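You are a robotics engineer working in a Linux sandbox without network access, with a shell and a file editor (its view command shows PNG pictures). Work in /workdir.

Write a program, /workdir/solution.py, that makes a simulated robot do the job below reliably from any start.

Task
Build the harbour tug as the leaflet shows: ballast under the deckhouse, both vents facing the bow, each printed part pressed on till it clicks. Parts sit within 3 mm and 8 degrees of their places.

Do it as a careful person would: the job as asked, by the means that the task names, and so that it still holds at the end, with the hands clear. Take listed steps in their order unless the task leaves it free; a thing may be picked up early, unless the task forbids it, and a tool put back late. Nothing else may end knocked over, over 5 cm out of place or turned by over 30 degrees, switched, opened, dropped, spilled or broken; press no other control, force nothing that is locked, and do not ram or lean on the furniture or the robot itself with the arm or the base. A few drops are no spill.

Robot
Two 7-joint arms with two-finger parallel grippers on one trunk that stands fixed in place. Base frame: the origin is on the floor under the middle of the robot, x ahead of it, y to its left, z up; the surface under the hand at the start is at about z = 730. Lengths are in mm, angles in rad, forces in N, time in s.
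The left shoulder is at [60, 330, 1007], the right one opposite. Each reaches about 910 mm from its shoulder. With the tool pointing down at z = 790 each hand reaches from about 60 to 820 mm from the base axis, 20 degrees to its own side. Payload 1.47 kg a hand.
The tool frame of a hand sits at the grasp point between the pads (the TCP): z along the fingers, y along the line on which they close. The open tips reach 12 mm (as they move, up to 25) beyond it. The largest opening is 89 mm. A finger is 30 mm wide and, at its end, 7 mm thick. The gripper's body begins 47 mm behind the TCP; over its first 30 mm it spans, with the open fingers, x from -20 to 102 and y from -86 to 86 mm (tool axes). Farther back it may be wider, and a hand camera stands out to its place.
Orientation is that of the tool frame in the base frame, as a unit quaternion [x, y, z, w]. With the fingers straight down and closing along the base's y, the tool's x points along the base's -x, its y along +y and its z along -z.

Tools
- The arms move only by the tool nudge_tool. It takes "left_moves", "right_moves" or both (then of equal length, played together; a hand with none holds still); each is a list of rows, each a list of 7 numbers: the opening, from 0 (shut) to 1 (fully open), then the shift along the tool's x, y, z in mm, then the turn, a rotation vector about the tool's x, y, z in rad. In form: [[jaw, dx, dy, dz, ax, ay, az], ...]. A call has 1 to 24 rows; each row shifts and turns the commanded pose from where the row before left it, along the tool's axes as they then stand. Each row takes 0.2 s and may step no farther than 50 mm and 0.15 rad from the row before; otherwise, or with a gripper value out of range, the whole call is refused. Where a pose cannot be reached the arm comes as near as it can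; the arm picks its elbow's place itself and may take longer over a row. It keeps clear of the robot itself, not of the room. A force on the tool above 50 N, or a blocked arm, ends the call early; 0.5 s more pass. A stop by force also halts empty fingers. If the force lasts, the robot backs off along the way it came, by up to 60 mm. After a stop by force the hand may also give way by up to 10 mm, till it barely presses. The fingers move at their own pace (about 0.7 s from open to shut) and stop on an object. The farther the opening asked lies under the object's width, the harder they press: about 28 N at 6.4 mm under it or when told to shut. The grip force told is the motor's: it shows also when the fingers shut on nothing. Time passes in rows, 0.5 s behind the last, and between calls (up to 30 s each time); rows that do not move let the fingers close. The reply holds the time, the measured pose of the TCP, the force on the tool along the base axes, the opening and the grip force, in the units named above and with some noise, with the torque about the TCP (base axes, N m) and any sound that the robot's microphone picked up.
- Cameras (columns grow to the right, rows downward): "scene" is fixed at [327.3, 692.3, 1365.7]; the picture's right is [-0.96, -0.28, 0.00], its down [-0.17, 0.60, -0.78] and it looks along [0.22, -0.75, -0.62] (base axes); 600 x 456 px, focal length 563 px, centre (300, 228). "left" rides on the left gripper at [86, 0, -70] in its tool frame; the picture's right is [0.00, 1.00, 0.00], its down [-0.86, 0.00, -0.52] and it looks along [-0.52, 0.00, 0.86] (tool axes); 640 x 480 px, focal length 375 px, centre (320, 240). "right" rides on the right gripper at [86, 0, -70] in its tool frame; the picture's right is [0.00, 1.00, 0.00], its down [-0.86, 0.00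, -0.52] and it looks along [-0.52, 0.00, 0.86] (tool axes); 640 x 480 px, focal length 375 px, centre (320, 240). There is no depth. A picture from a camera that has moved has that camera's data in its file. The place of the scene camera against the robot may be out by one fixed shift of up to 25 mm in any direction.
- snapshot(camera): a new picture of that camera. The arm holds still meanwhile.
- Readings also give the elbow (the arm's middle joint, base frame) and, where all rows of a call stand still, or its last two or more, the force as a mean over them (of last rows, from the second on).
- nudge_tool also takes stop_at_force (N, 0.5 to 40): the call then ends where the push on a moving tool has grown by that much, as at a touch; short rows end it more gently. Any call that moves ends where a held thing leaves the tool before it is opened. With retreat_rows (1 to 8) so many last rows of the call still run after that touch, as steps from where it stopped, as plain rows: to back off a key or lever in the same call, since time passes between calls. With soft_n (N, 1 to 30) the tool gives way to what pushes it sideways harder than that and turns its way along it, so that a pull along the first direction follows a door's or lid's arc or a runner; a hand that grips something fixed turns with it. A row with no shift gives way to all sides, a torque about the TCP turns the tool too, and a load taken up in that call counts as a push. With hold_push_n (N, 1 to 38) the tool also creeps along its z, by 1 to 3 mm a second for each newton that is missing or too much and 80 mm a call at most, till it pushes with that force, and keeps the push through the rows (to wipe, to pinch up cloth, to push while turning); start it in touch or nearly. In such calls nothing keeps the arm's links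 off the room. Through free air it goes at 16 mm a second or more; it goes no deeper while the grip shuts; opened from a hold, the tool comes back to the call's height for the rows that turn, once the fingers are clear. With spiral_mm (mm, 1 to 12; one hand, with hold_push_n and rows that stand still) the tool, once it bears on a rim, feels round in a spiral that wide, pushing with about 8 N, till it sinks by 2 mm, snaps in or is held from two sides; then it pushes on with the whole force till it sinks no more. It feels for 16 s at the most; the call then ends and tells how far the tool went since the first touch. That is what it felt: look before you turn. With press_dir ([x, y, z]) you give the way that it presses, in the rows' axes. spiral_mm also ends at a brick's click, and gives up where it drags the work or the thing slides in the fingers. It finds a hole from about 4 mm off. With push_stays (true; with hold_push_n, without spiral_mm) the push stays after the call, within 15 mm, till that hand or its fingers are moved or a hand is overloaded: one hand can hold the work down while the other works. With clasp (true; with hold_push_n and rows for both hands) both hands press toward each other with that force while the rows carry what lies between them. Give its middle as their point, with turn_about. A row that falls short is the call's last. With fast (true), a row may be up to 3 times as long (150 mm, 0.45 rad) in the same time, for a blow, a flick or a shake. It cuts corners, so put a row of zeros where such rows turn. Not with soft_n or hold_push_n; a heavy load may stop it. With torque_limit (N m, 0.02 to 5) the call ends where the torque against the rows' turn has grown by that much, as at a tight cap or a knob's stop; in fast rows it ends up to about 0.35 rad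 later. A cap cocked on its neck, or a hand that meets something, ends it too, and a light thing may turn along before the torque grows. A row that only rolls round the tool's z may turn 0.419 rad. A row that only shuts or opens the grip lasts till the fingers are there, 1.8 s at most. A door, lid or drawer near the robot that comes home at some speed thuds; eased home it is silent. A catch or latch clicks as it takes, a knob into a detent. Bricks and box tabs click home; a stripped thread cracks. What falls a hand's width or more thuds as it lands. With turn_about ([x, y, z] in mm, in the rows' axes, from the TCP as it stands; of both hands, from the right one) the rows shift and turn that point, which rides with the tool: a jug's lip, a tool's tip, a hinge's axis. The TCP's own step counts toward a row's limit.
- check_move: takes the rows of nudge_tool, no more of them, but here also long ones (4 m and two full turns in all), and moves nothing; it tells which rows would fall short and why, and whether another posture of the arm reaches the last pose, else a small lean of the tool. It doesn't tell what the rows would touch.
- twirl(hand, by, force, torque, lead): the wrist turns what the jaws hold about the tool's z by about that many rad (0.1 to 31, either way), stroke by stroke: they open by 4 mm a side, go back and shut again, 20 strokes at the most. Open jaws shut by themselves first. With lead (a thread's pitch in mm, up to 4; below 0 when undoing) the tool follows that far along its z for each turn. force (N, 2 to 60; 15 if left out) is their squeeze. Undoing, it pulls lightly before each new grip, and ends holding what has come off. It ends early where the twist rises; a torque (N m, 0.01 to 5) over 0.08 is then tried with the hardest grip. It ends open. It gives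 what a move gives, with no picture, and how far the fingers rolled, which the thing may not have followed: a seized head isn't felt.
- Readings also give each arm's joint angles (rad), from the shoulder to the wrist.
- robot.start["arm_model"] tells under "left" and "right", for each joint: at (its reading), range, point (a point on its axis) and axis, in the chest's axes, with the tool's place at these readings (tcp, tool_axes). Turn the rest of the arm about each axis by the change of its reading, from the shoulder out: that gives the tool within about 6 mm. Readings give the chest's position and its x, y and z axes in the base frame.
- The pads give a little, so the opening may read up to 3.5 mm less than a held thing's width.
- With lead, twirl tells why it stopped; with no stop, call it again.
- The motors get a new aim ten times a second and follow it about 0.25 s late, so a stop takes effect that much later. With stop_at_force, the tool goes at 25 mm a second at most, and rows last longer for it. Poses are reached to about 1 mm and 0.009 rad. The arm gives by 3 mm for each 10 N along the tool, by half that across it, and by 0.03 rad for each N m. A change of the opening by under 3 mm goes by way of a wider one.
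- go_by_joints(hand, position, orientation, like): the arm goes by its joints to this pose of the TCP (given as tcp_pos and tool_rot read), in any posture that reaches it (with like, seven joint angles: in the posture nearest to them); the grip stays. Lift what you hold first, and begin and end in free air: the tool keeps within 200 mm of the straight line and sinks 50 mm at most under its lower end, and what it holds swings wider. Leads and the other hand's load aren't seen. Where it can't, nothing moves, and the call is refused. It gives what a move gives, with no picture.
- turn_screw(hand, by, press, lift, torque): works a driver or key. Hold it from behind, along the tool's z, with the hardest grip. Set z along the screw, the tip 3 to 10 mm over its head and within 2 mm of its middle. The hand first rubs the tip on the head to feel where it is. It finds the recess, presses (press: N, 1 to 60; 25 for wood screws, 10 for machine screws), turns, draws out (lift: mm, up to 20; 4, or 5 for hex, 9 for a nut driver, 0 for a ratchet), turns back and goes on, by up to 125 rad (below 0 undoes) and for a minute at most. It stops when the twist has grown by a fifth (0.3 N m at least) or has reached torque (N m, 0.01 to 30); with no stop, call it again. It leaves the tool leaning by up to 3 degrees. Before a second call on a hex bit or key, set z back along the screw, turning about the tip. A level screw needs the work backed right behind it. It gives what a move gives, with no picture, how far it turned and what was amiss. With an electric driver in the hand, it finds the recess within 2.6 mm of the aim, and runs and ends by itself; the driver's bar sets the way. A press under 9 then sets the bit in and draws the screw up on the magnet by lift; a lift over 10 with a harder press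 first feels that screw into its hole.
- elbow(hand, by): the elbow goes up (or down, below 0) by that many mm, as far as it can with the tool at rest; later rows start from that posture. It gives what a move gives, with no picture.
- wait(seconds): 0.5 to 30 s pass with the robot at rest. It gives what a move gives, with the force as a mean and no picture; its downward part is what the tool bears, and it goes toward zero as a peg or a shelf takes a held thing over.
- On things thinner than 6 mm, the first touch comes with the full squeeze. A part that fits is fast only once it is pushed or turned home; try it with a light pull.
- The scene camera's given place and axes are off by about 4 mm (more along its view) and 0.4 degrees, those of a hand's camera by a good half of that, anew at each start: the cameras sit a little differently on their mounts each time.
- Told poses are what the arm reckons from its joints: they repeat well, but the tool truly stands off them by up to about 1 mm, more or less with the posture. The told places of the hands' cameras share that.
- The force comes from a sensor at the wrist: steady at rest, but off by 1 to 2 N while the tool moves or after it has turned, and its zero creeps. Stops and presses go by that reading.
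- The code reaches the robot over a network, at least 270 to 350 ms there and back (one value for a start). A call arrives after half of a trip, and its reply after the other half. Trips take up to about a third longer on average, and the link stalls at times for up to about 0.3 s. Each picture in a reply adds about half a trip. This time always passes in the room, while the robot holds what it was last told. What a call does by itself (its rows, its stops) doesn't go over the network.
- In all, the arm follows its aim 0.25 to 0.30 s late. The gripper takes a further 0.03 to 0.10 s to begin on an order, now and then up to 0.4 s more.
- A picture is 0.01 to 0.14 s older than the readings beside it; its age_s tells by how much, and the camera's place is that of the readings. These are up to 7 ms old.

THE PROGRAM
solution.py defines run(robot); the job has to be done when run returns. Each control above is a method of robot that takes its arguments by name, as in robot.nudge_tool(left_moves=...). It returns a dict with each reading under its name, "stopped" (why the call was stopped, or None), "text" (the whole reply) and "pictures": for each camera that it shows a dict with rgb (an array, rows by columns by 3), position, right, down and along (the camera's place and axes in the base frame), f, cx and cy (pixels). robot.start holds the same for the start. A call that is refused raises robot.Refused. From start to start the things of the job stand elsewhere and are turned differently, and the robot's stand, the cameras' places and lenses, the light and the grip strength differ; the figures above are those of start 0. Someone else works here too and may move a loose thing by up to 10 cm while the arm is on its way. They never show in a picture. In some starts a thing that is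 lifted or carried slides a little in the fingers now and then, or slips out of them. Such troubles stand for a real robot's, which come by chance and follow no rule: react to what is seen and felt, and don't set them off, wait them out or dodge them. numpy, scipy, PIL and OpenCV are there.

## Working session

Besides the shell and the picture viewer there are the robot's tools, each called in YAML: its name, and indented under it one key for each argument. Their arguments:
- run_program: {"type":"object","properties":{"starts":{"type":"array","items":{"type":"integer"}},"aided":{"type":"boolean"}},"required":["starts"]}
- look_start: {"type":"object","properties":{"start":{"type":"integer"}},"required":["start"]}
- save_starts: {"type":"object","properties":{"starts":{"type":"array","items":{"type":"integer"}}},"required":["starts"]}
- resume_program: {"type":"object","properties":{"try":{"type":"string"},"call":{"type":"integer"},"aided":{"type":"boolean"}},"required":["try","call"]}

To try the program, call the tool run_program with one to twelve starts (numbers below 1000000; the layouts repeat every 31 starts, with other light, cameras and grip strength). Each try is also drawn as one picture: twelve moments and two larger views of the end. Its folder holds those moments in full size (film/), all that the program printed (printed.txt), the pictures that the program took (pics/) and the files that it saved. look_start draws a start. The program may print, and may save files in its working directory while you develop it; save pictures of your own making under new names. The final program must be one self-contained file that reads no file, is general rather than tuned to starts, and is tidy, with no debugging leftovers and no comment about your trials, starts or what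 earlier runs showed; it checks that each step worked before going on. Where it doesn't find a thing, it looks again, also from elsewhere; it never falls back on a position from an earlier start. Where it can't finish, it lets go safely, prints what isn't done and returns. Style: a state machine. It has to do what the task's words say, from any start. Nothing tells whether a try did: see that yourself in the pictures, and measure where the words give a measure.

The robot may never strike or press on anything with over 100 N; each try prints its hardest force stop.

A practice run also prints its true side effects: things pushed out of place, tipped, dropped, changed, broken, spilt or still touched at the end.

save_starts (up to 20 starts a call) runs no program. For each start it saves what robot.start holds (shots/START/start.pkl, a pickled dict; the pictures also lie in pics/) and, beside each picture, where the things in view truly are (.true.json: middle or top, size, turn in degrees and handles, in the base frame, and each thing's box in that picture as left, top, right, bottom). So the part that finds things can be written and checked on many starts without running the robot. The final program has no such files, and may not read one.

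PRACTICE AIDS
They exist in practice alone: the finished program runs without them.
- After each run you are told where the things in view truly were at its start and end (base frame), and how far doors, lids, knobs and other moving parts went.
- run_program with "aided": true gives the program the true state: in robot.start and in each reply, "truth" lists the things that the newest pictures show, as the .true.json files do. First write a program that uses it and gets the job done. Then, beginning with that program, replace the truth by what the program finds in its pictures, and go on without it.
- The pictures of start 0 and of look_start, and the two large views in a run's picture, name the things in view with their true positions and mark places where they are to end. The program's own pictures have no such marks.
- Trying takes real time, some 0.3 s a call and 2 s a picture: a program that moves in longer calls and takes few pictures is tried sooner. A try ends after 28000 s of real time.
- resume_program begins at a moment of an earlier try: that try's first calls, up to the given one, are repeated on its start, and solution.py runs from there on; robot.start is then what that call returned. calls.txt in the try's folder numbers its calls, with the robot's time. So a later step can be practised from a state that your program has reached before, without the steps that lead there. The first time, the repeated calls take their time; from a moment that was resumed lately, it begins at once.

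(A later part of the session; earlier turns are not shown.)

```bash
cd /workdir; cat src/i_builder.py
```

```text
# ----------------------------------------------------------------------------
# The state machine
# ----------------------------------------------------------------------------

class State(enum.Enum):
    SURVEY = enum.auto()        # look over the bench and find everything
    CHOOSE = enum.auto()        # decide on the next move
    SEARCH = enum.auto()        # look for a thing that is not where it was
    APPROACH = enum.auto()      # go over the part and look at it
    GRASP = enum.auto()
    CARRY = enum.auto()
    SET_DOWN = enum.auto()      # put the part on the bench, to take it anew
    ALIGN = enum.auto()         # measure the held part against its place
    INSERT = enum.auto()
    CLICK = enum.auto()         # press a part home with the shut fingertips
    CHECK = enum.auto()         # see that the part sits in its place
    RESEAT = enum.auto()        # close a joint that was heard to let go
    INSPECT = enum.auto()       # see that the whole tug is there
    FINISH = enum.auto()        # let go, clear the hands and report
    END = enum.auto()


class Builder:
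    """One method for each state; each gives the state that follows."""

    SURVEY_ROWS = {"right": (-90, -340), "left": (430, 170)}
    HIGH, LOW = 70, 14          # the margins over the terrain of an empty hand and of a carried part
    MOST_TRIES = 20             # moves and searches for one step

    def __init__(self, robot):
        self.sounds = collections.Counter()
        self.arms = [Arm(robot, side, self.sounds) for side in self.SURVEY_ROWS]
        self.arm = self.arms[-1]        # the one that works; the other is parked
        self.bench = Bench([arm.kinematics.shoulder for arm in self.arms])
        self.planner = Planner(self.arms)
        self.part = self.move = self.held = None
        self.taken = None               # the tool in the held part's frame as the fingers closed
        self.tries = collections.Counter()
        self.presses = 0                # fingertip presses since the part was last in the hand
        self.regrasp = False            # whether the held part must be set down before it is mounted
        self.unheard = 0                # joints that stayed silent when they were pressed again
        self.inspected = False

    def run(self):
        state = State.SURVEY
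        while state is not State.END:
            state = getattr(self, state.name.lower())()

    # -- helpers ---------------------------------------------------------------

    @property
    def step(self):
        return next((step for step in STEPS if step not in self.bench.mounted), None)

    @property
    def open_joints(self):
        printed = sum(step.printed for step in self.bench.mounted)
        return printed - (self.sounds["snap"] - self.sounds["pop"]) - self.unheard

    @property
    def goal(self):
        """The tool pose at which the held part is where it should go."""
        return (self.bench.hull.pose if self.move.mounts else np.eye(4)) @ self.move.to @ self.move.grasp

    def use(self, arm):
        if arm is not self.arm:
            self.travel(self.arm.parking, self.HIGH, FULL_GAP)
            self.arm = arm

    def bulk(self, opening):
        """Points on the hand, at its present opening and at that one, and on what it holds."""
        if self.held:
            load = apply(inverse(self.move.grasp), skin(self.held.kind.solids, 8))
            return np.vstack([*gripper_points(self.move.width, 0), load])
        return np.vstack([points for gap in (self.arm.opening, opening) for points in gripper_points(gap, 0)])

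    def travel(self, goal, margin, opening=None):
        """Rise, take the opening, and go to the goal or as low over it as the margin allows."""
        arm = self.arm
        opening = arm.opening if opening is None else opening
        for again in (False, True):
            if again:
                arm.escape()
            path = route(self.bench.terrain(self.held), arm, goal, self.bulk(opening), margin)
            if path[0, 2, 3] > arm.tool[2, 3] + 2:
                arm.follow(path[0], step=30)
            if self.held and not self.holding():
                return False
            arm.opening = opening
            arrived = arm.cruise(path[1:])
            if arrived or self.held and not self.holding():
                return arrived
        return False

    def rise(self, margin):
        terrain = self.bench.terrain(self.held)
        lift = terrain.lift(self.arm.tool[None], self.bulk(self.arm.opening), BERTH)[0] + margin
        if lift > 2:
            self.arm.follow(shifted(self.arm.tool, UP * lift), step=30)

    def holding(self):
        """Track the held part; if it has left the fingers, note that it is lost."""
        self.held.pose = self.arm.tool @ inverse(self.move.grasp)
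        if self.arm.gap < self.move.width - 5:
            self.held.lost, self.held = True, None
        return self.held is not None

    def release(self, slack):
        if self.holding():
            self.held.put(self.held.pose)
            self.held = None
            self.arm.set_gap(self.move.width + slack)

    def look(self):
        picture = self.arm.develop(self.arm.shoot())
        if self.held:
            self.holding()
        return picture

    def views(self, place, far, count):
        """Pictures of a place from so many sides, by one arm."""
        tools = [down(yaw, (0, 0, 0), pitch) for yaw in np.arange(12) * np.pi / 6 for pitch in (0.1, 0.5)]
        tools = np.array([shifted(T, place - apply(T @ CAMERA_MOUNT, (0, 0, far))) for T in tools])
        pictures, arm, extra = [], self.arm if self.held else None, 1.5 * tools[:, 2, 2] ** 2
        for _ in range(count):
            best = self.planner.best_of(self.bench.terrain(self.held), tools, FULL_GAP, 0, arm, extra)
            if best:
                arm, tool = best[0], tools[best[1]]
                self.use(arm)
                self.travel(tool, self.HIGH, None if self.held else FULL_GAP)
                pictures.append(self.look())
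                extra = extra + 4 * np.maximum(tools[:, :3, 1] @ tool[:3, 1], 0)
        return pictures

    def refit_hold(self, picture):
        """Measure how the part lies in the fingers now; False if it is not seen there, or has swung round."""
        shape, taken, shut = self.held.kind.shape, self.arm.tool @ inverse(self.taken), self.arm.tool[:3, 1]
        level = unit(np.cross(shut, UP))
        axes = np.c_[level, shut, np.cross(level, shut)]
        found = Fit(taken, 0.0, 0)
        for slide, swing, doubt in ((0, 0, 0), (6.4, 0, 0.03), (6.4, 0.45, 0.15)):
            T = shifted(taken, -0.8 * slide * axes[:, 2])
            T = search(shape, [T], [picture], (0, 0, slide, 0, swing, 0), 0.8, axes)[0]
            spread = (0.3, 0.3, 1.5 + slide / 2, 0.01, 0.015 + slide / 500 + swing / 2.5, 0.01)
            other = fit(shape, T, [picture], spread, axes, expected=taken)
            found = other if other.score > found.score + doubt else found
        if found.score > LIKELY:
            self.held.pose = found.pose
            self.move.grasp = inverse(found.pose) @ self.arm.tool
        return found.score > FAINT and angle(self.held.pose, taken) < 0.1

    def retry(self, tool):
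        """Back to the choice, with that tool pose out of favour."""
        self.planner.shunned.append(tool)
        return State.CHOOSE

    # -- finding ---------------------------------------------------------------

    def survey(self):
        pictures = []
        for arm in self.arms:
            self.use(arm)
            one, other = self.SURVEY_ROWS[arm.side]
            shots = []
            for x, y in ((480, one), (700, one), (700, other), (480, other)):
                self.travel(down(np.pi, (x, y, 1027), 0.5), self.HIGH)
                shots.append(arm.shoot())
            arm.calibrate(shots)
            pictures += map(arm.develop, shots)
        self.bench.foreign = foreign_ground(pictures)
        for part in self.bench.parts:
            found = self.bench.find(part, pictures, tries=10)
            if found.score > LIKELY:
                part.put(found.pose)
        return State.CHOOSE

    def search(self):
        part, bench = self.part, self.bench
        places = [np.array([x, y, TABLE]) for x in (400, 590, 780) for y in range(-400, 600, 190)]
        if part.pose is not None:
            if part.missed_at is None or part is bench.hull:
                part.missed_at = np.r_[part.middle[:2], min(part.middle[2], TABLE + 30)]
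            places = [part.missed_at, *sorted(places, key=lambda place: np.linalg.norm(place - part.missed_at))]
        best = Fit(None, LIKELY, 0)
        for place in places:
            first = place is part.missed_at
            pictures = self.views(place, 340, 1 + first)
            if first and pictures:
                bench.review(pictures[0], part, 150)
                if bench.hull.lost and part is not bench.hull:
                    return State.CHOOSE
            found = bench.find(part, pictures, 4, near=place, lying=True)
            if found.score > FAINT or first:
                spot = apply(found.pose, part.kind.marked.middle) if found.score > FAINT else place
                pictures = self.views(spot, 220 + part.kind.marked.radius, 3)
                best = max(best, bench.find(part, pictures, 3, near=spot, lying=True, askew=True))
            if best.score > FAIR:
                break
        if best.pose is not None:
            part.put(best.pose)
        return State.CHOOSE

    def choose(self):
        bench, step = self.bench, self.step
        self.tries[step] += 1
        if self.tries[step] > self.MOST_TRIES:
            return State.FINISH
        self.part = next((part for part in bench.parts if part.lost and self.tries[step, part] < 4), None)
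        if self.part:
            self.tries[step, self.part] += 1
            return State.SEARCH
        if bench.hull.lost:
            return State.FINISH
        if self.held:
            return State.CARRY if self.plan_onward(None if self.regrasp else step) else State.FINISH
        if self.open_joints > 0:
            return State.RESEAT
        if step is None:
            return State.FINISH if self.inspected else State.INSPECT
        moves = []
        parts = [part for part in bench.parts if part.kind is step.kind and not part.lost]
        for self.part in parts:
            aside, height, turn = bench.offset(self.part, step)
            if aside < 2.5 and height < step.peg and turn < 0.2 and self.presses < 2:
                return State.CLICK
            moves.append((self.planner.next_move(bench.terrain(self.part), self.part, bench.hull.pose, step), self.part))
        moves = [(move, part) for move, part in moves if move]
        if not moves:
            for part in parts:          # it may be other than it seemed
                part.lost = True
            return State.CHOOSE if parts else State.FINISH
        self.move, self.part = min(moves, key=lambda entry: entry[0].cost)
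        return State.APPROACH

    def plan_onward(self, step):
        move = self.planner.onward_move(self.bench.terrain(self.held), self.move, self.held, self.bench.hull.pose, step)
        self.move, self.part = move or self.move, self.held
        return move is not None

    # -- taking a part ---------------------------------------------------------

    def see_part(self, picture, between_fingers=False):
        """Refit the part; False if it is gone, or lies so that the planned grasp no longer serves."""
        part, before = self.part, self.part.pose
        if self.bench.refit(part, [picture], not between_fingers).score < (FAINT if between_fingers else LIKELY):
            found = self.bench.find(part, [picture], tries=3)
            part.lost = True
            if found.score > SURE:
                part.put(found.pose)
            return False
        tips, _ = gripper_points(self.move.width, PICK_SLACK)
        grasp = self.move.pick(part)[None]
        return angle(before, part.pose) < 0.3 and self.bench.terrain(part).lift(grasp, tips, 0)[0] < 0

    def approach(self):
        part, move, bench = self.part, self.move, self.bench
        self.use(move.arm)
        self.travel(move.pick(part), self.HIGH, move.width + PICK_SLACK)
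        picture = self.look()
        bench.review(picture, part, 110)
        if not self.see_part(picture):
            return State.CHOOSE
        grasp = move.pick(part)
        lift = bench.terrain().lift(grasp[None], gripper_points(move.width, PICK_SLACK)[0], 9)[0]
        if not self.arm.follow(shifted(grasp, UP * (lift + 8)), step=30):
            return self.retry(grasp)
        return State.GRASP if self.see_part(self.look()) else State.CHOOSE

    def grasp(self):
        part, move, arm = self.part, self.move, self.arm
        grasp = move.pick(part)
        arm.follow(shifted(grasp, UP * (arm.tool - grasp)[2, 3]))
        arm.follow(grasp, step=8, stop_at_force=5)
        if not self.see_part(self.look(), between_fingers=True):
            return State.CHOOSE
        grasp = move.pick(part)
        if np.linalg.norm((grasp - arm.tool)[:2, 3]) > PICK_SLACK / 2:
            return State.CHOOSE
        if distance(grasp, arm.tool) > 1.2:
            arm.follow(grasp, step=3, stop_at_force=6)
        if distance(grasp, arm.tool) > 2.5:
            return self.retry(grasp)
        arm.set_gap(0)
        if abs(arm.gap - move.width) > 3:
            arm.set_gap(move.width + PICK_SLACK)
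            return self.retry(grasp)
        miss = inverse(grasp) @ arm.tool        # the pads take out all of it but for a shift and a turn along them
        self.taken = move.grasp = move.grasp @ pose(miss[:3, 3] * (1, 0, 1), turn_of(miss) * (0, 1, 0))
        self.held, self.presses, self.regrasp, part.missed_at = part, 0, not move.mounts, None
        return State.CARRY

    def carry(self):
        arrived = self.travel(self.goal, self.LOW + 10 * self.move.mounts)
        if not (self.held and self.holding()):
            return State.CHOOSE
        if not arrived:
            return self.retry(self.goal)
        return State.ALIGN if self.move.mounts else State.SET_DOWN

    def set_down(self):
        part, picture = self.held, self.look()
        if self.held:
            self.refit_hold(picture)
            self.arm.follow(shifted(self.goal, UP * 6), step=15)
            self.arm.press(self.goal, MOST_FALL + 6, force=2, stride=1.5)
            self.release(PICK_SLACK)
            part.put(part.pose, fall=MOST_FALL + 3)
        return State.CHOOSE

    # -- mounting it -----------------------------------------------------------

    def align(self):
        for reach, height in ((9, self.step.peg + 13), (0, self.step.peg + 6)):
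            picture = self.look()
            if not self.held:
                return State.CHOOSE
            self.regrasp = not self.refit_hold(picture)
            self.bench.hull.lost = not self.bench.refit_hull(picture, reach)
            tips, _ = gripper_points(self.move.width, 0)
            self.regrasp |= self.bench.terrain(self.held).lift(self.goal[None], tips, 0)[0] > 1
            if self.regrasp or self.bench.hull.lost:
                return State.CHOOSE
            over = shifted(self.goal, UP * (self.arm.tool - self.goal)[2, 3])
            if distance(over, self.arm.tool) > 2 or angle(over, self.arm.tool) > 0.05:
                self.arm.follow(over)
            if not self.arm.follow(shifted(self.goal, UP * height), step=15):
                self.holding()
                return self.retry(self.goal)
        return State.INSERT

    def insert(self):
        """Set the part on its peg. On the deck it is pressed home; higher up it is let go early, lest it pry."""
        arm, step, goal = self.arm, self.step, self.goal
        clicks, short = self.sounds["snap"], max(2.2, (step.peg - 4) * step.stacked)

        def blocked():
            return self.sounds["snap"] == clicks and (arm.tool - goal)[2, 3] > short + 1.6

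        arm.follow(shifted(between(arm.tool, goal, 0.6), UP * (step.peg + 2 - 0.4 * (arm.tool - goal)[2, 3])))
        arm.press(goal, -short, force=6, stride=1.4)
        if self.holding() and blocked():
            arm.nudge([np.zeros(6)] * 2, hold_push_n=8, spiral_mm=4, press_dir=(-arm.tool[2, :3]).tolist())
        if not (self.held and self.holding()):
            return State.CHOOSE
        if blocked():
            self.regrasp = True
            return self.retry(goal)
        if self.sounds["snap"] == clicks and not step.stacked:
            arm.press(goal, 4, force=10 if step.printed else 4, stride=1.0)
        self.release(RELEASE_SLACK)
        return State.CLICK if step.printed and self.sounds["snap"] == clicks else State.CHECK

    def click(self):
        self.presses += 1
        self.tap(self.step, force=7)
        return State.CHECK

    def check(self):
        part, step, bench = self.part, self.step, self.bench
        self.rise(30)
        picture = self.look()
        part.pose = bench.seat(step)
        bench.hull.lost = not bench.refit_hull(picture, 3)
        part.pose = bench.seat(step)
        found = bench.refit(part, [picture], any_turn=True)
        aside, height, turn = bench.offset(part, step)
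        seen = found.score > LIKELY and aside < 3 and height < 2.5 and turn < 0.12 and not bench.hull.lost
        heard = step.printed and self.open_joints < 0 and turn < 0.5
        if not (seen or heard):
            part.lost = True
            return State.CHOOSE
        bench.parts.remove(part)
        bench.mounted.append(step)
        self.presses = 0
        return State.CHOOSE

    def reseat(self):
        last = self.bench.mounted[-1]
        deckhouse, *others = [step for step in STEPS if step.printed and step in self.bench.mounted]
        others.sort(key=lambda step: distance(step.place, last.place))
        for force, step in itertools.product((2.5, 6), [deckhouse] * last.stacked + others + [deckhouse]):
            if self.open_joints > 0:
                if step is deckhouse:
                    self.bear_down(step)
                else:
                    self.tap(step, force)
        self.unheard += self.open_joints
        return State.CHOOSE

    def tap(self, step, force):
        """Press on a step's part with the shut fingertips: on its top or, where that is covered, down a wall."""
        tools, ways, poor = touches(step, self.bench.seat(step))
        clear = np.array([shifted(T, -way * (1 if way[2] == -1 else 9)) for T, way in zip(tools, ways)])
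        extra = [poor + 3 * (arm is not self.arm) + [0.3 * angle(T, arm.tool) for T in tools] for arm in self.arms]
        best = self.planner.best_of(self.bench.terrain(self.part, step), clear, 0, 0, extra=extra)
        if best:
            touch, way = tools[best[1]], ways[best[1]]
            self.use(best[0])
            self.travel(clear[best[1]], 12, opening=0)
            self.arm.set_gap(0)
            if self.arm.follow(shifted(touch, -9 * way), shifted(touch, -5 * way), step=10):
                self.arm.press(touch, 5, force, 0.7, way)
            self.arm.follow(shifted(touch, -9 * way))

    def bear_down(self, step):
        """Take a mounted part by its sides and press it down, as its top is not free."""
        kind, bench = step.kind, self.bench
        grasps, widths, poor, _ = grasps_on(kind)
        (costs,), (turns,) = self.planner.grasp_costs(bench.terrain(step), kind, [bench.seat(step)], PICK_SLACK)
        side, best = np.unravel_index((costs + poor).argmin(), costs.shape)
        if np.isinf(costs[side, best]):
            return
        grasp = kind.turns[turns[side, best]] @ grasps[best]
        self.use(self.arms[side])
        self.travel(bench.seat(step) @ grasp, 20, widths[best] + PICK_SLACK)
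        if bench.refit_hull(self.look(), 3):
            goal = bench.seat(step) @ grasp
            self.arm.follow(shifted(goal, UP * (self.arm.tool - goal)[2, 3]))
            if self.arm.follow(goal, step=8, stop_at_force=5):
                joints = self.open_joints
                self.arm.set_gap(widths[best] - 4)
                if self.open_joints >= joints:
                    self.arm.press(goal, 4, force=8, stride=0.8)
                self.arm.set_gap(widths[best] + PICK_SLACK)

    # -- ending ----------------------------------------------------------------

    def inspect(self):
        bench = self.bench
        self.inspected = True
        pictures = self.views(apply(bench.hull.pose, UP * DECK), 340, 2)
        for step in [step for step in bench.mounted if step.printed]:
            found = judge(step.kind.shape, bench.seat(step), pictures, bench.things(step))
            if found.score < FAINT and found.seen > 20:
                bench.mounted.remove(step)
                bench.parts.append(Part(step.kind, bench.seat(step)))
        return State.CHOOSE

    def finish(self):
        if self.held and self.plan_onward(None):
            self.travel(self.goal, self.LOW)
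        if self.held:
            self.arm.follow(pose((*self.arm.tool[:2, 3], TABLE), self.arm.tool[:3, :3]), step=8, stop_at_force=4)
            self.release(PICK_SLACK)
        self.travel(self.arm.parking, self.HIGH, FULL_GAP)
        undone = [step.kind.name for step in STEPS if step not in self.bench.mounted]
        if undone:
            print("Not mounted:", ", ".join(undone))
        if self.unheard + self.open_joints > 0:
            print("Joints not heard to click:", self.unheard + self.open_joints)
        elif not undone:
            print("The tug is built.")
        return State.END


def run(robot):
    Builder(robot).run()
```

```bash
cd /workdir; cat src/f_arm.py src/g_planning.py src/h_bench.py
```

```text
# ----------------------------------------------------------------------------
# One arm with its gripper and camera
# ----------------------------------------------------------------------------

def down(yaw, at, pitch=0.0):
    """A tool pose with the fingers down; at yaw 0 the camera is on the robot's side."""
    return pose(at, (0, 0, yaw)) @ np.diag([-1.0, 1, -1, 1]) @ pose(turn=(0, pitch, 0))


def between(A, B, share):
    turn = pose(turn=share * turn_of(A[:3, :3].T @ B[:3, :3]))
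    return shifted(A @ turn, share * (B[:3, 3] - A[:3, 3]))


class Arm:
    def __init__(self, robot, side, sounds):
        self.robot, self.side, self.sounds = robot, side, sounds
        self.kinematics = Kinematics(robot.start, side)
        outward = 1 if side == "left" else -1
        self.parking = down(np.pi + outward, (230, 600 * outward, 1020))
        self.home = down(np.pi, (500, 330 * outward, 1000))
        self.opening = FULL_GAP
        self.lead = np.zeros(3)         # how far a press has left the arm's aim beyond the tool
        self.cast, self.mount_error = np.ones(3), np.eye(4)
        self.read(robot.start)

    def read(self, reply):
        def own(name):
            return np.array(reply[f"{self.side}_{name}"], float)
        self.tool = pose(own("tcp_pos"), Rotation.from_quat(own("tool_rot")).as_matrix())
        self.joints, self.force, self.gap = own("joint angles"), own("wrist_force"), float(own("finger_gap"))
        return self.listen(reply)

    def listen(self, reply):
        """Count the snaps of joints that close and the pops of joints that let go."""
        for line in re.findall(r"^heard:.*", reply["text"], re.MULTILINE):
            self.sounds.update(re.findall(r"snap|pop", line))
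        return reply

    def nudge(self, rows, **options):
        """Play the rows; False if they were stopped."""
        for first in range(0, len(rows), 24):
            moves = [[self.opening / FULL_GAP, *map(float, row)] for row in rows[first:first + 24]]
            if self.read(self.robot.nudge_tool(**{f"{self.side}_moves": moves}, **options))["stopped"]:
                return False
        return True

    def follow(self, *path, step=45.0, **options):
        """Go in straight lines through the poses; False if stopped, or left short of the last."""
        rows, here = [], shifted(self.tool, self.lead)
        self.lead = np.zeros(3)
        for goal in path:
            count = max(1, int(np.ceil(max(distance(here, goal) / step, angle(here, goal) / 0.14))))
            stops = [between(here, goal, k / count) for k in range(count + 1)]
            moves = [inverse(A) @ B for A, B in zip(stops, stops[1:])]
            rows += [np.r_[M[:3, 3], turn_of(M)] for M in moves]
            here = goal
        return self.nudge(rows, **options) and distance(self.tool, here) < 5 and angle(self.tool, here) < 0.06

    def cruise(self, path):
        """Follow a long path through free air, piece by piece; False if stopped, or left short."""
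        for first in range(0, len(path), 6):
            if not self.follow(*path[first:first + 6]):
                return False
            if abs(self.joints[2]) > 0.4:       # rows let the elbow stray, till the shoulder runs into its stop
                self.swing(self.tool)
        return True

    def swing(self, goal):
        """Go by the joints to the posture with the elbow up; in small steps if the tool is to stay."""
        posture = self.kinematics.solve([goal])[0][0]
        count = 1
        if distance(goal, self.tool) < 1:
            posture[6] += 2 * np.pi * np.round((self.joints[6] - posture[6]) / (2 * np.pi))
            count += int(np.abs(posture - self.joints).max() / 0.4)
        where = dict(position=goal[:3, 3].tolist(), orientation=Rotation.from_matrix(goal[:3, :3]).as_quat().tolist())
        with contextlib.suppress(self.robot.Refused):
            for like in np.linspace(self.joints, posture, count + 1)[1:]:
                self.read(self.robot.go_by_joints(hand=self.side, like=like.tolist(), **where))

    def escape(self):
        """From a posture in which it is stuck: up and toward home, then there by the joints."""
        inward = unit((self.home - self.tool)[:3, 3] * (1, 1, 0))
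        self.follow(shifted(self.tool, 30 * inward + 60 * UP), step=20)
        self.swing(self.home)

    def press(self, goal, beyond, force, stride, way=-UP):
        """Feel along the way in small steps, yielding sideways, till a click, that force, or so far beyond the goal."""
        rest, clicks, push = self.force, self.sounds["snap"], np.zeros(3)
        for _ in range(30):
            to_go, against = (goal - self.tool)[:3, 3] @ way + beyond, -push @ way
            if self.sounds["snap"] > clicks or against > force or to_go < 0.4:
                break
            aside = push + against * way
            shift = 0.1 * aside * (np.abs(aside) > 0.8) + min(stride, to_go) * way
            aim = self.tool[:3, 3] + self.lead + shift
            if not self.nudge([np.r_[shift @ self.tool[:3, :3], 0, 0, 0]]):
                self.lead = np.zeros(3)
                break
            push, self.lead = self.force - rest, aim - self.tool[:3, 3]

    def set_gap(self, gap):
        self.opening = float(np.clip(gap, 0, FULL_GAP))
        self.nudge([np.zeros(6)] * 2)

    def shoot(self):
        return self.listen(self.robot.snapshot(camera=self.side))["pictures"][self.side]

    def calibrate(self, shots):
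        """Learn the camera's tint and seat from pictures taken with the fingers as they stand."""
        self.cast = colour_cast([shot["rgb"] for shot in shots])
        self.mount_error = mount_error([Picture(shot, self.side, self.cast) for shot in shots[:3]], self.gap)

    def develop(self, shot):
        picture = Picture(shot, self.side, self.cast, self.mount_error)
        picture.hand = [(Shape(finger_solids(self.gap)), picture.tool)]
        return picture


# ----------------------------------------------------------------------------
# Planning: what is in the way, how to hold a part, where to take it, by which route
# ----------------------------------------------------------------------------

PICK_SLACK, RELEASE_SLACK = 10, 4       # how much wider than the part the fingers open
BERTH = 14                              # the room kept round the hand on its way
MOST_LEAN = 0.65                        # of the hand as it mounts a part
MOST_FALL = 9                           # of a part that is set down
RELAY_COST = 4.0


class Terrain:
    """The height of all that stands on the bench, in plan, in cells of 1 mm."""

    FOREIGN_HEIGHT = 75

    def __init__(self, things, foreign=np.zeros(CELLS.shape[:2], bool)):
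        self.foreign = foreign.repeat(CELL, 0).repeat(CELL, 1)
        self.heights = np.full(self.foreign.shape, TABLE, np.float32)
        bodies = [apply(T, solid.corners) for shape, T in things for solid in shape.solids]
        for corners in sorted(bodies, key=lambda corners: corners[:, 2].max()):
            outline = cv2.convexHull(np.int32(8 * (corners[:, :2] - CORNER)[:, ::-1]))
            cv2.fillConvexPoly(self.heights, outline, corners[:, 2].max(), shift=3)
        self.grown = {}

    def lift(self, poses, points, berth, wary=False):
        """How far each pose must rise till the points clear all that lies within berth of them in plan."""
        if (berth, wary) not in self.grown:
            heights = np.maximum(self.heights, np.float32(self.foreign * wary * (TABLE + self.FOREIGN_HEIGHT)))
            disc = cv2.getStructuringElement(cv2.MORPH_ELLIPSE, (2 * berth + 1,) * 2)
            self.grown[berth, wary] = cv2.dilate(heights, disc)
        points = np.float32(np.c_[points, np.ones(len(points))].T)
        lifts = [np.zeros(0)]
        for first in range(0, len(poses), 200):
            some = np.float32(shifted(np.eye(4), [*-CORNER, 0]) @ poses[first:first + 200])
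            x, y, z = (some[:, axis] @ points for axis in range(3))
            ground = cv2.remap(self.grown[berth, wary], y, x, cv2.INTER_NEAREST, borderMode=cv2.BORDER_REPLICATE)
            lifts.append((ground - z).max(1))
        return np.concatenate(lifts)

    def free_spots(self, radius, near, count=6):
        """Open places in front of the robot for a thing of that radius, the handiest first."""
        room = cv2.distanceTransform(np.uint8((self.heights <= TABLE) & ~self.foreign), cv2.DIST_L2, 5)
        spots = np.array(list(itertools.product(range(340, 680, 10), range(-360, 370, 10))))
        room = room[tuple(np.int32(spots - CORNER).T)] - radius
        merit = (np.minimum(room, 70) - 0.12 * np.abs(spots[:, 1]) - 0.1 * np.abs(spots[:, 0] - 450)
                 - 0.05 * np.linalg.norm(spots - near[:2], axis=1))
        chosen = []
        for spot in spots[room > 15][np.argsort(-merit[room > 15])]:
            if len(chosen) < count and all(np.linalg.norm(spot - other) > 90 for other in chosen):
                chosen.append(spot)
        return [np.r_[spot, 0.0] for spot in chosen]


@functools.cache
def grasps_on(kind):
    """The sound ways to hold a kind: tool poses in its frame, widths, how poor each hold is, and if rough."""
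    grasps = []
    for grip, lean, flip in itertools.product(kind.grips, np.arange(30) * np.pi / 15, SIDES[:1 + kind.folds % 2]):
        shut, level = np.eye(3)[grip.axis], np.eye(3)[1 - grip.axis]
        inward = -np.cos(lean) * UP - np.sin(lean) * level
        face = pose(grip.middle * shut + np.mean(grip.heights) * UP,
                    np.c_[np.cross(flip * shut, inward), flip * shut, inward])
        spots = itertools.product(np.linspace(-grip.across, grip.across, 41), np.linspace(*grip.heights, 21))
        spots = apply(inverse(face), np.array(list(spots)) @ [level, UP])[:, ::2]
        fingers = Shape(finger_solids(grip.width)).corners
        for aside in np.linspace(-1, 1, 5) * (0.5 * spots[:, 0].max() + 6):
            strip = spots[np.abs(spots[:, 0] - aside) < 13]
            first, last = strip[:, 1].min(), strip[:, 1].max()
            for depth in np.linspace(first + 4, min(last + 1 + 4 * grip.rough, first + 28), 7):
                tool = face @ pose((aside, 0, depth - fingertip(grip.width)))
                held = strip[strip[:, 1] < depth - 0.5]
                if (apply(tool, fingers)[:, 2].min() > grip.floor + 1
                        and apply(inverse(tool), kind.shape.corners)[:, 2].min() > -42):
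                    extent = np.sqrt(12) * held.std(0) + 0.1
                    cost = 5 / extent[1] + 8 / np.hypot(*extent) + np.sum(held.mean(0) ** 2) / 400 + abs(aside) / 60
                    grasps.append((tool, grip.width, cost, grip.rough))
    return tuple(map(np.array, zip(*grasps)))


def touches(step, seat):
    """Tool poses at which the shut fingertips touch a seated part, the way to press at each, and how poor it is."""
    tips, found = gripper_points(0, 0)[0], []
    for yaw, pitch, aside in itertools.product(np.arange(24) * np.pi / 12, np.linspace(-0.6, 0.6, 7), (0, -25, 25)):
        tool = down(yaw, seat[:3, 3], pitch) @ pose((aside, 0, -fingertip(0)))
        found.append((tool, -UP, abs(aside) / 5 + 2 * abs(tool[:3, 0] @ seat[:3, 0]) * (not step.stacked)))
    lifts = Terrain([(step.kind.shape, seat)]).lift(np.array([tool for tool, _, _ in found]), tips, 2)
    for (tool, _, _), lift in zip(found, lifts):
        tool[2, 3] += lift
    body = step.kind.solids[0].moved(seat)
    for outward, side in itertools.product(body.normals[:4], SIDES):
        spot = body.corners.mean(0) + outward * np.ptp(body.corners @ outward) / 2
        tool = down(np.arctan2(*side * outward[1::-1]), spot, 0.55 * side) @ pose((-15.2 * side, 0, 1.5 - fingertip(0)))
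        found.append((tool, -unit(outward + UP), 15))
    return tuple(map(np.array, zip(*found)))


@dataclass
class Move:
    """One arm takes a part with one grasp, to its place on the tug or to a place on the bench."""
    arm: Arm
    grasp: np.ndarray       # the tool in the part's frame
    width: float
    to: np.ndarray          # the part's pose in the hull's frame if it mounts, else in the base frame
    mounts: bool
    cost: float
    skew: float = 0.0       # how far the closing fingers will turn the part

    def pick(self, part):
        """The tool pose at which the fingers close."""
        return part.pose @ pose(turn=UP * self.skew) @ self.grasp


class Planner:
    def __init__(self, arms):
        self.arms = arms
        self.shunned = []       # tool poses at which something went wrong

    def tool_costs(self, terrain, tools, width, slack):
        """For each arm, how awkward each tool pose is; infinite where it is blocked or out of reach."""
        tips, hand = gripper_points(width, slack)
        live = np.flatnonzero((tools[:, 2, 2] < -0.45) & (np.abs(tools[:, 2, 1]) < 0.6))
        live = live[terrain.lift(tools[live], tips[::25], 1) < -1.5]
        live = live[terrain.lift(tools[live], hand, 5) < -3]
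        tight = terrain.lift(tools[live], tips, 1)
        live, tight = live[tight < -1.5], tight[tight < -1.5]
        costs = np.full((len(self.arms), len(tools)), np.inf, np.float32)
        if not len(live):
            return costs
        tools = tools[live]
        roomy = terrain.lift(tools, np.vstack([tips[::2], hand[::3]]), 4, wary=True)
        cost = (2 * np.arccos(np.minimum(-tools[:, 2, 2], 1)) + 3 * np.abs(tools[:, 2, 1])
                + 0.3 * np.maximum(tight + 3, 0) + (roomy > -1) * (0.6 + roomy / 30))
        for failed in self.shunned:
            cost += 3 * ((np.linalg.norm(tools[:, :3, 3] - failed[:3, 3], axis=1) < 40)
                         & (np.linalg.norm(tools[:, :3, :3] - failed[:3, :3], axis=(1, 2)) < 0.45))
        cells = np.round(tools[:, :3, 1:] * (10, 10, 0.04)).reshape(len(tools), -1)
        _, distinct, same = np.unique(cells, axis=0, return_index=True, return_inverse=True)
        for index, arm in enumerate(self.arms):
            hardest = tools[distinct]       # near the shoulder the way in is harder than its end
            hardest[:, 2, 3] += 50 * (np.linalg.norm(hardest[:, :3, 3] - arm.kinematics.shoulder, axis=1) < 650)
            costs[index, live] = cost + arm.kinematics.strain(hardest)[same.ravel()]
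        return costs

    def grasp_costs(self, terrain, kind, places, slack):
        """The costs [place, arm, grasp] of holding the kind at the places, and its best turn for each."""
        grasps, widths, _, _ = grasps_on(kind)
        costs = np.zeros((len(self.arms), len(places), kind.folds, len(grasps)), np.float32)
        for width, (index, place) in itertools.product(set(widths), enumerate(places)):
            tools = place @ kind.turns[:, None] @ grasps[widths == width]
            found = self.tool_costs(terrain, tools.reshape(-1, 4, 4), width, slack)
            costs[:, index][..., widths == width] = found.reshape(len(self.arms), kind.folds, -1)
        return costs.min(2).swapaxes(0, 1), costs.argmin(2).swapaxes(0, 1)

    def next_move(self, terrain, part, hull, step):
        """The first move of the cheapest way to the part's place; only what stands upright goes there directly."""
        kind = part.kind
        grasps, widths, poor, rough = grasps_on(kind)
        slant = part.standing * np.clip(7 / np.ptp(kind.shape.corners[:, :2], axis=0).max(), 0.2, 0.45)
        for skew in dict.fromkeys(slant * np.array([0, 0.5, -0.5, 1, -1])):
            (pick,), (pick_turn,) = self.grasp_costs(terrain, kind, [part.pose @ pose(turn=UP * skew)], PICK_SLACK)
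            if np.isfinite(pick.min()):
                break
        (mount,), (mount_turn,) = self.grasp_costs(terrain, kind, [hull @ step.place], RELEASE_SLACK)
        mount[:, rough | (grasps[:, 2, 2] > -np.cos(MOST_LEAN))] = np.inf
        direct = np.where(part.standing, mount, np.inf)
        places, turns, ways = [step.place], [mount_turn], direct[None]
        for ups in (UPRIGHT, kind.stances):
            if (pick + poor + ways).min() < 2 * RELAY_COST or np.isinf(pick.min() + mount.min()):
                break
            rests = self.rests(terrain, kind, part.pose, ups)
            put, put_turns = take, _ = self.grasp_costs(terrain, kind, rests, PICK_SLACK)
            if not part.standing:       # to stand it up, the fingers may have to let go of it a little over the bench
                rests = [shifted(T, UP * MOST_FALL) for T in rests]
                put, put_turns = self.grasp_costs(terrain, kind, rests, PICK_SLACK)
                put = np.where(np.isinf(take), put + 1, take)
            last = np.array([np.where(T[2, 2] > 0.99, mount, np.inf) for T in rests])
            relays = np.full_like(put, np.inf)
            for _ in range(3):
                onward = (take + poor + np.minimum(last, relays.min(0))).min((1, 2), keepdims=True)
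                relays = put + RELAY_COST + onward
            places, turns, ways = [step.place, *rests], [mount_turn, *put_turns], np.vstack([direct[None], relays])
            if np.isfinite((pick + ways).min()):
                break
        total = pick + poor + ways
        way, arm, grasp = np.unravel_index(total.argmin(), total.shape)
        if np.isinf(total.min()):
            return None
        picked, placed = kind.turns[pick_turn[arm, grasp]], kind.turns[turns[way][arm, grasp]]
        return Move(self.arms[arm], picked @ grasps[grasp], widths[grasp],
                    places[way] @ placed @ inverse(picked), way == 0, total.min(), skew)

    def onward_move(self, terrain, move, held, hull, step):
        """With the part in the hand: the move to its step's place if there is one, else to the bench."""
        kind = held.kind
        options = [([step.place], hull)] if step else []
        options += [(self.rests(terrain, kind, held.pose, ups), np.eye(4)) for ups in (UPRIGHT, kind.stances)]
        for places, frame in options:
            places = (np.reshape(places, (-1, 1, 4, 4)) @ kind.turns).reshape(-1, 4, 4)
            best = self.best_of(terrain, pose(UP * 2) @ frame @ places @ move.grasp, move.width, RELEASE_SLACK, move.arm)
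            if best:
                return Move(move.arm, move.grasp, move.width, places[best[1]], frame is hull, 0.0)
        return None

    @staticmethod
    def rests(terrain, kind, near, ups):
        """Poses in which the kind may be put down on the bench."""
        spots = terrain.free_spots(kind.shape.radius, near[:3, 3], 6 if len(ups) == 1 else 3)
        return [shifted(T, spot - apply(T, kind.shape.middle) * (1, 1, 0))
                for spot in spots for T in attitudes(kind, ups)]

    def best_of(self, terrain, tools, width, slack, arm=None, extra=0.0):
        """The cheapest arm and the index of its tool pose; None if there is none."""
        costs = self.tool_costs(terrain, np.asarray(tools), width, slack) + extra
        costs[[arm not in (None, other) for other in self.arms]] = np.inf
        side, index = np.unravel_index(costs.argmin(), costs.shape)
        return (self.arms[side], index) if np.isfinite(costs.min()) else None


def route(terrain, arm, goal, points, margin):
    """Tool poses from over the arm's to over the goal, on a low way that keeps the points clear by the margin.

    Where that is out of reach, the margin is cut."""
    start = arm.tool
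    first, last = arm.kinematics.solve([start, goal])[0]
    first[6] += 2 * np.pi * np.round((arm.joints[6] - first[6]) / (2 * np.pi))
    swing = last - first
    routes = []
    for thrift, bulge in itertools.product((0, 0.7), itertools.product((0, -50, -110, 50, 110), (0, -90, 90))):
        if thrift and min(entry[0] for entry in routes) == 0:
            break
        count = 2 + int(max((distance(start, goal) + 2 * np.hypot(*bulge)) / 30, np.abs(swing).max() / 0.12))
        share = np.linspace(0, 1, count)[:, None]
        path = arm.kinematics.forward(first + share * swing)[0]
        path[0], path[-1] = start, goal
        path[:, :2, 3] = start[:2, 3] + share * (goal - start)[:2, 3] + 4 * share * (1 - share) * bulge
        path[:, 2, 3] = min(start[2, 3], goal[2, 3])
        lifts = terrain.lift(path, points, BERTH, wary=True) + margin - thrift * max(margin - 12, 0)
        needed = path[:, 2, 3] + np.maximum(lifts, 0)
        needed[[0, -1]] = np.maximum(needed[[0, -1]], (start[2, 3], goal[2, 3]))
        strides = np.r_[0, np.linalg.norm(np.diff(path[:, :2, 3], axis=0), axis=1)]
        apart = np.abs(np.cumsum(strides) - np.cumsum(strides)[:, None])
        path[:, 2, 3] = (needed - np.maximum(apart - 30, 0)).max(1)
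        strains = arm.kinematics.strain(path)
        effort = strides @ (path[:, 2, 3] - TABLE + 30 * np.minimum(strains, 10))
        routes.append((np.isinf(strains).sum(), thrift, effort, path))
    return min(routes, key=lambda entry: entry[:3])[3]


# ----------------------------------------------------------------------------
# What is known of the bench
# ----------------------------------------------------------------------------

def levelled(T):
    return pose((*T[:2, 3], TABLE), UP * np.arctan2(T[1, 0], T[0, 0]))


@dataclass(eq=False)
class Part:
    kind: Kind
    pose: np.ndarray = None     # where it was last known to be
    lost: bool = True
    missed_at: np.ndarray = None    # where it first went missing since it was last in the hand

    @property
    def middle(self):
        return apply(self.pose, self.kind.marked.middle)

    @property
    def standing(self):
        return self.pose[2, 2] > 0.99 and abs(self.pose[2, 3] - TABLE) < 5

    def put(self, T, fall=3):
        """Note where it is; what is nearly on the table rests on it."""
        if self.kind is BALLAST and T[2, 2] < -0.5:     # the block is the same either way up
            T = spun(T, apply(T, BALLAST.shape.middle), np.pi * T[:3, 0])
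        over = apply(T, self.kind.shape.corners)[:, 2].min() - TABLE
        self.pose, self.lost = shifted(T, -UP * over * (over < fall)), False
        if self.standing:
            self.pose = levelled(T)


class Bench:
    """The hull, the steps mounted on it, and the loose things round it."""

    BOLDEST_FIRST = (LEAFLET, DECKHOUSE, BALLAST, ROOF, RAFT, WHEELHOUSE, WINCH, WINDLASS, BOLLARD, FUNNEL, VENT, MAST)

    def __init__(self, shoulders):
        self.hull = Part(HULL)
        kinds = sorted([LEAFLET, *[step.kind for step in STEPS]], key=self.BOLDEST_FIRST.index)
        self.parts = [self.hull, *map(Part, kinds)]
        self.mounted = []
        self.foreign = np.zeros(CELLS.shape[:2], bool)
        self.beyond_reach = np.all([np.linalg.norm(CELLS - at[:2], axis=2) > 900 for at in shoulders], axis=0)

    def seat(self, step):
        return self.hull.pose @ step.place

    def things(self, *without):
        """The (shape, pose) of all that is known, but for those parts and steps."""
        things = [(part.kind.shape, part.pose) for part in self.parts if part.pose is not None and part not in without]
        if self.hull not in without:
            things += [(step.kind.shape, self.seat(step)) for step in self.mounted if step not in without]
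        return things

    def terrain(self, *without):
        return Terrain(self.things(*without), self.foreign)

    def tug(self, outlined):
        solids = hull_solids(outlined) + [solid for step in self.mounted for solid in step.solids]
        return Kind("tug", solids, HULL.marks, 1)

    def review(self, picture, round_part, within):
        """Refit the things near a part, and note those that are not where they were."""
        for part in self.parts:
            if part is round_part or part.lost or not picture.inside(picture.project(part.middle), 40):
                continue
            if part is self.hull:
                found = judge(self.tug(True).shape, part.pose, [picture], self.things(part))
                part.lost = found.score < FAIR and found.seen > 200
            elif part.kind.grips and distance(part.pose, round_part.pose) < within:
                found = self.refit(part, [picture])
                part.lost = found.score < FAINT and found.seen > 20

    def find(self, part, pictures, tries, near=None, lying=False, askew=False):
        """The best fit for a part in the pictures, first near a place: upright on the table, or else lying or askew."""
        kind = self.tug(True) if part is self.hull else part.kind
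        others = self.things(part, *[other for other in self.parts if other.lost])
        ground = cv2.morphologyEx(Terrain(others, self.foreign).heights, cv2.MORPH_OPEN, np.ones((17, 17)))
        ground = np.minimum(ground[::CELL, ::CELL], TABLE + 100)
        odds = 1.0 * ~(self.foreign | (CELLS[..., 0] < 650 if kind is LEAFLET else self.beyond_reach))
        if near is not None:
            odds /= 1 + np.sum((CELLS - near[:2]) ** 2, 2) / 100 ** 2
        best = detect(kind, pictures, others, np.full_like(ground, TABLE), odds, UPRIGHT, tries)
        for wanted, ups, enough in ((lying, kind.stances, CERTAIN), (askew, ASKEW, SURE)):
            if wanted and kind.grips and best.score < enough:
                found = detect(kind, pictures, others, ground, odds, ups, tries)
                best = found if found.score > best.score + 0.03 else best
        return best

    def refit(self, part, pictures, any_turn=False):
        """Fit a part anew near where it should be, and note the pose if it is a likely one."""
        kind, others = part.kind, self.things(part)
        reach, spread = ((8, 8, 0, 0, 0, 0.26), STANDING) if part.standing else ((6, 6, 0, 0, 0, 0.26), RESTING)
        found = max(settle(kind.shape, [part.pose], pictures, share * np.array(reach), spread, others=others)
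                    for share in (0.2, 1))
        turns = [part.pose @ pose(turn=UP * k * np.pi / 6) for k in range(1, 12 // kind.folds)]
        if any_turn and turns:
            turned_round = settle(kind.shape, turns, pictures, reach, spread, others=others)
            found = turned_round if turned_round.score > found.score + 0.03 else found
        if found.score > LIKELY:
            part.put(kind.nearest(found.pose, part.pose))
        return found

    def refit_hull(self, picture, reach):
        """Fit the hull anew by its pegs and what is mounted on it; False if it is not within reach."""
        shape, others = self.tug(False).shape, self.things(self.hull)
        T = self.hull.pose
        if reach:
            T = search(shape, [T], [picture], (reach, reach, 0, 0, 0, 0.03), 1.2, others=others)[0]
        found = fit(shape, T, [picture], (3, 3, 1.5, 0.006, 0.006, 0.03), others=others, expected=levelled(T),
                    searches=(6, 5, 4, 3, 2, 1.5, 1.5))
        if found.score > SURE:
            self.hull.pose = found.pose
        return found.score > SURE

    def offset(self, part, step):
        """How far a part is from a step's place: aside, in height and in angle."""
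        seat = self.seat(step)
        T = part.kind.nearest(part.pose, seat)
        return np.linalg.norm((T - seat)[:2, 3]), (T - seat)[2, 3], angle(T, seat)
```

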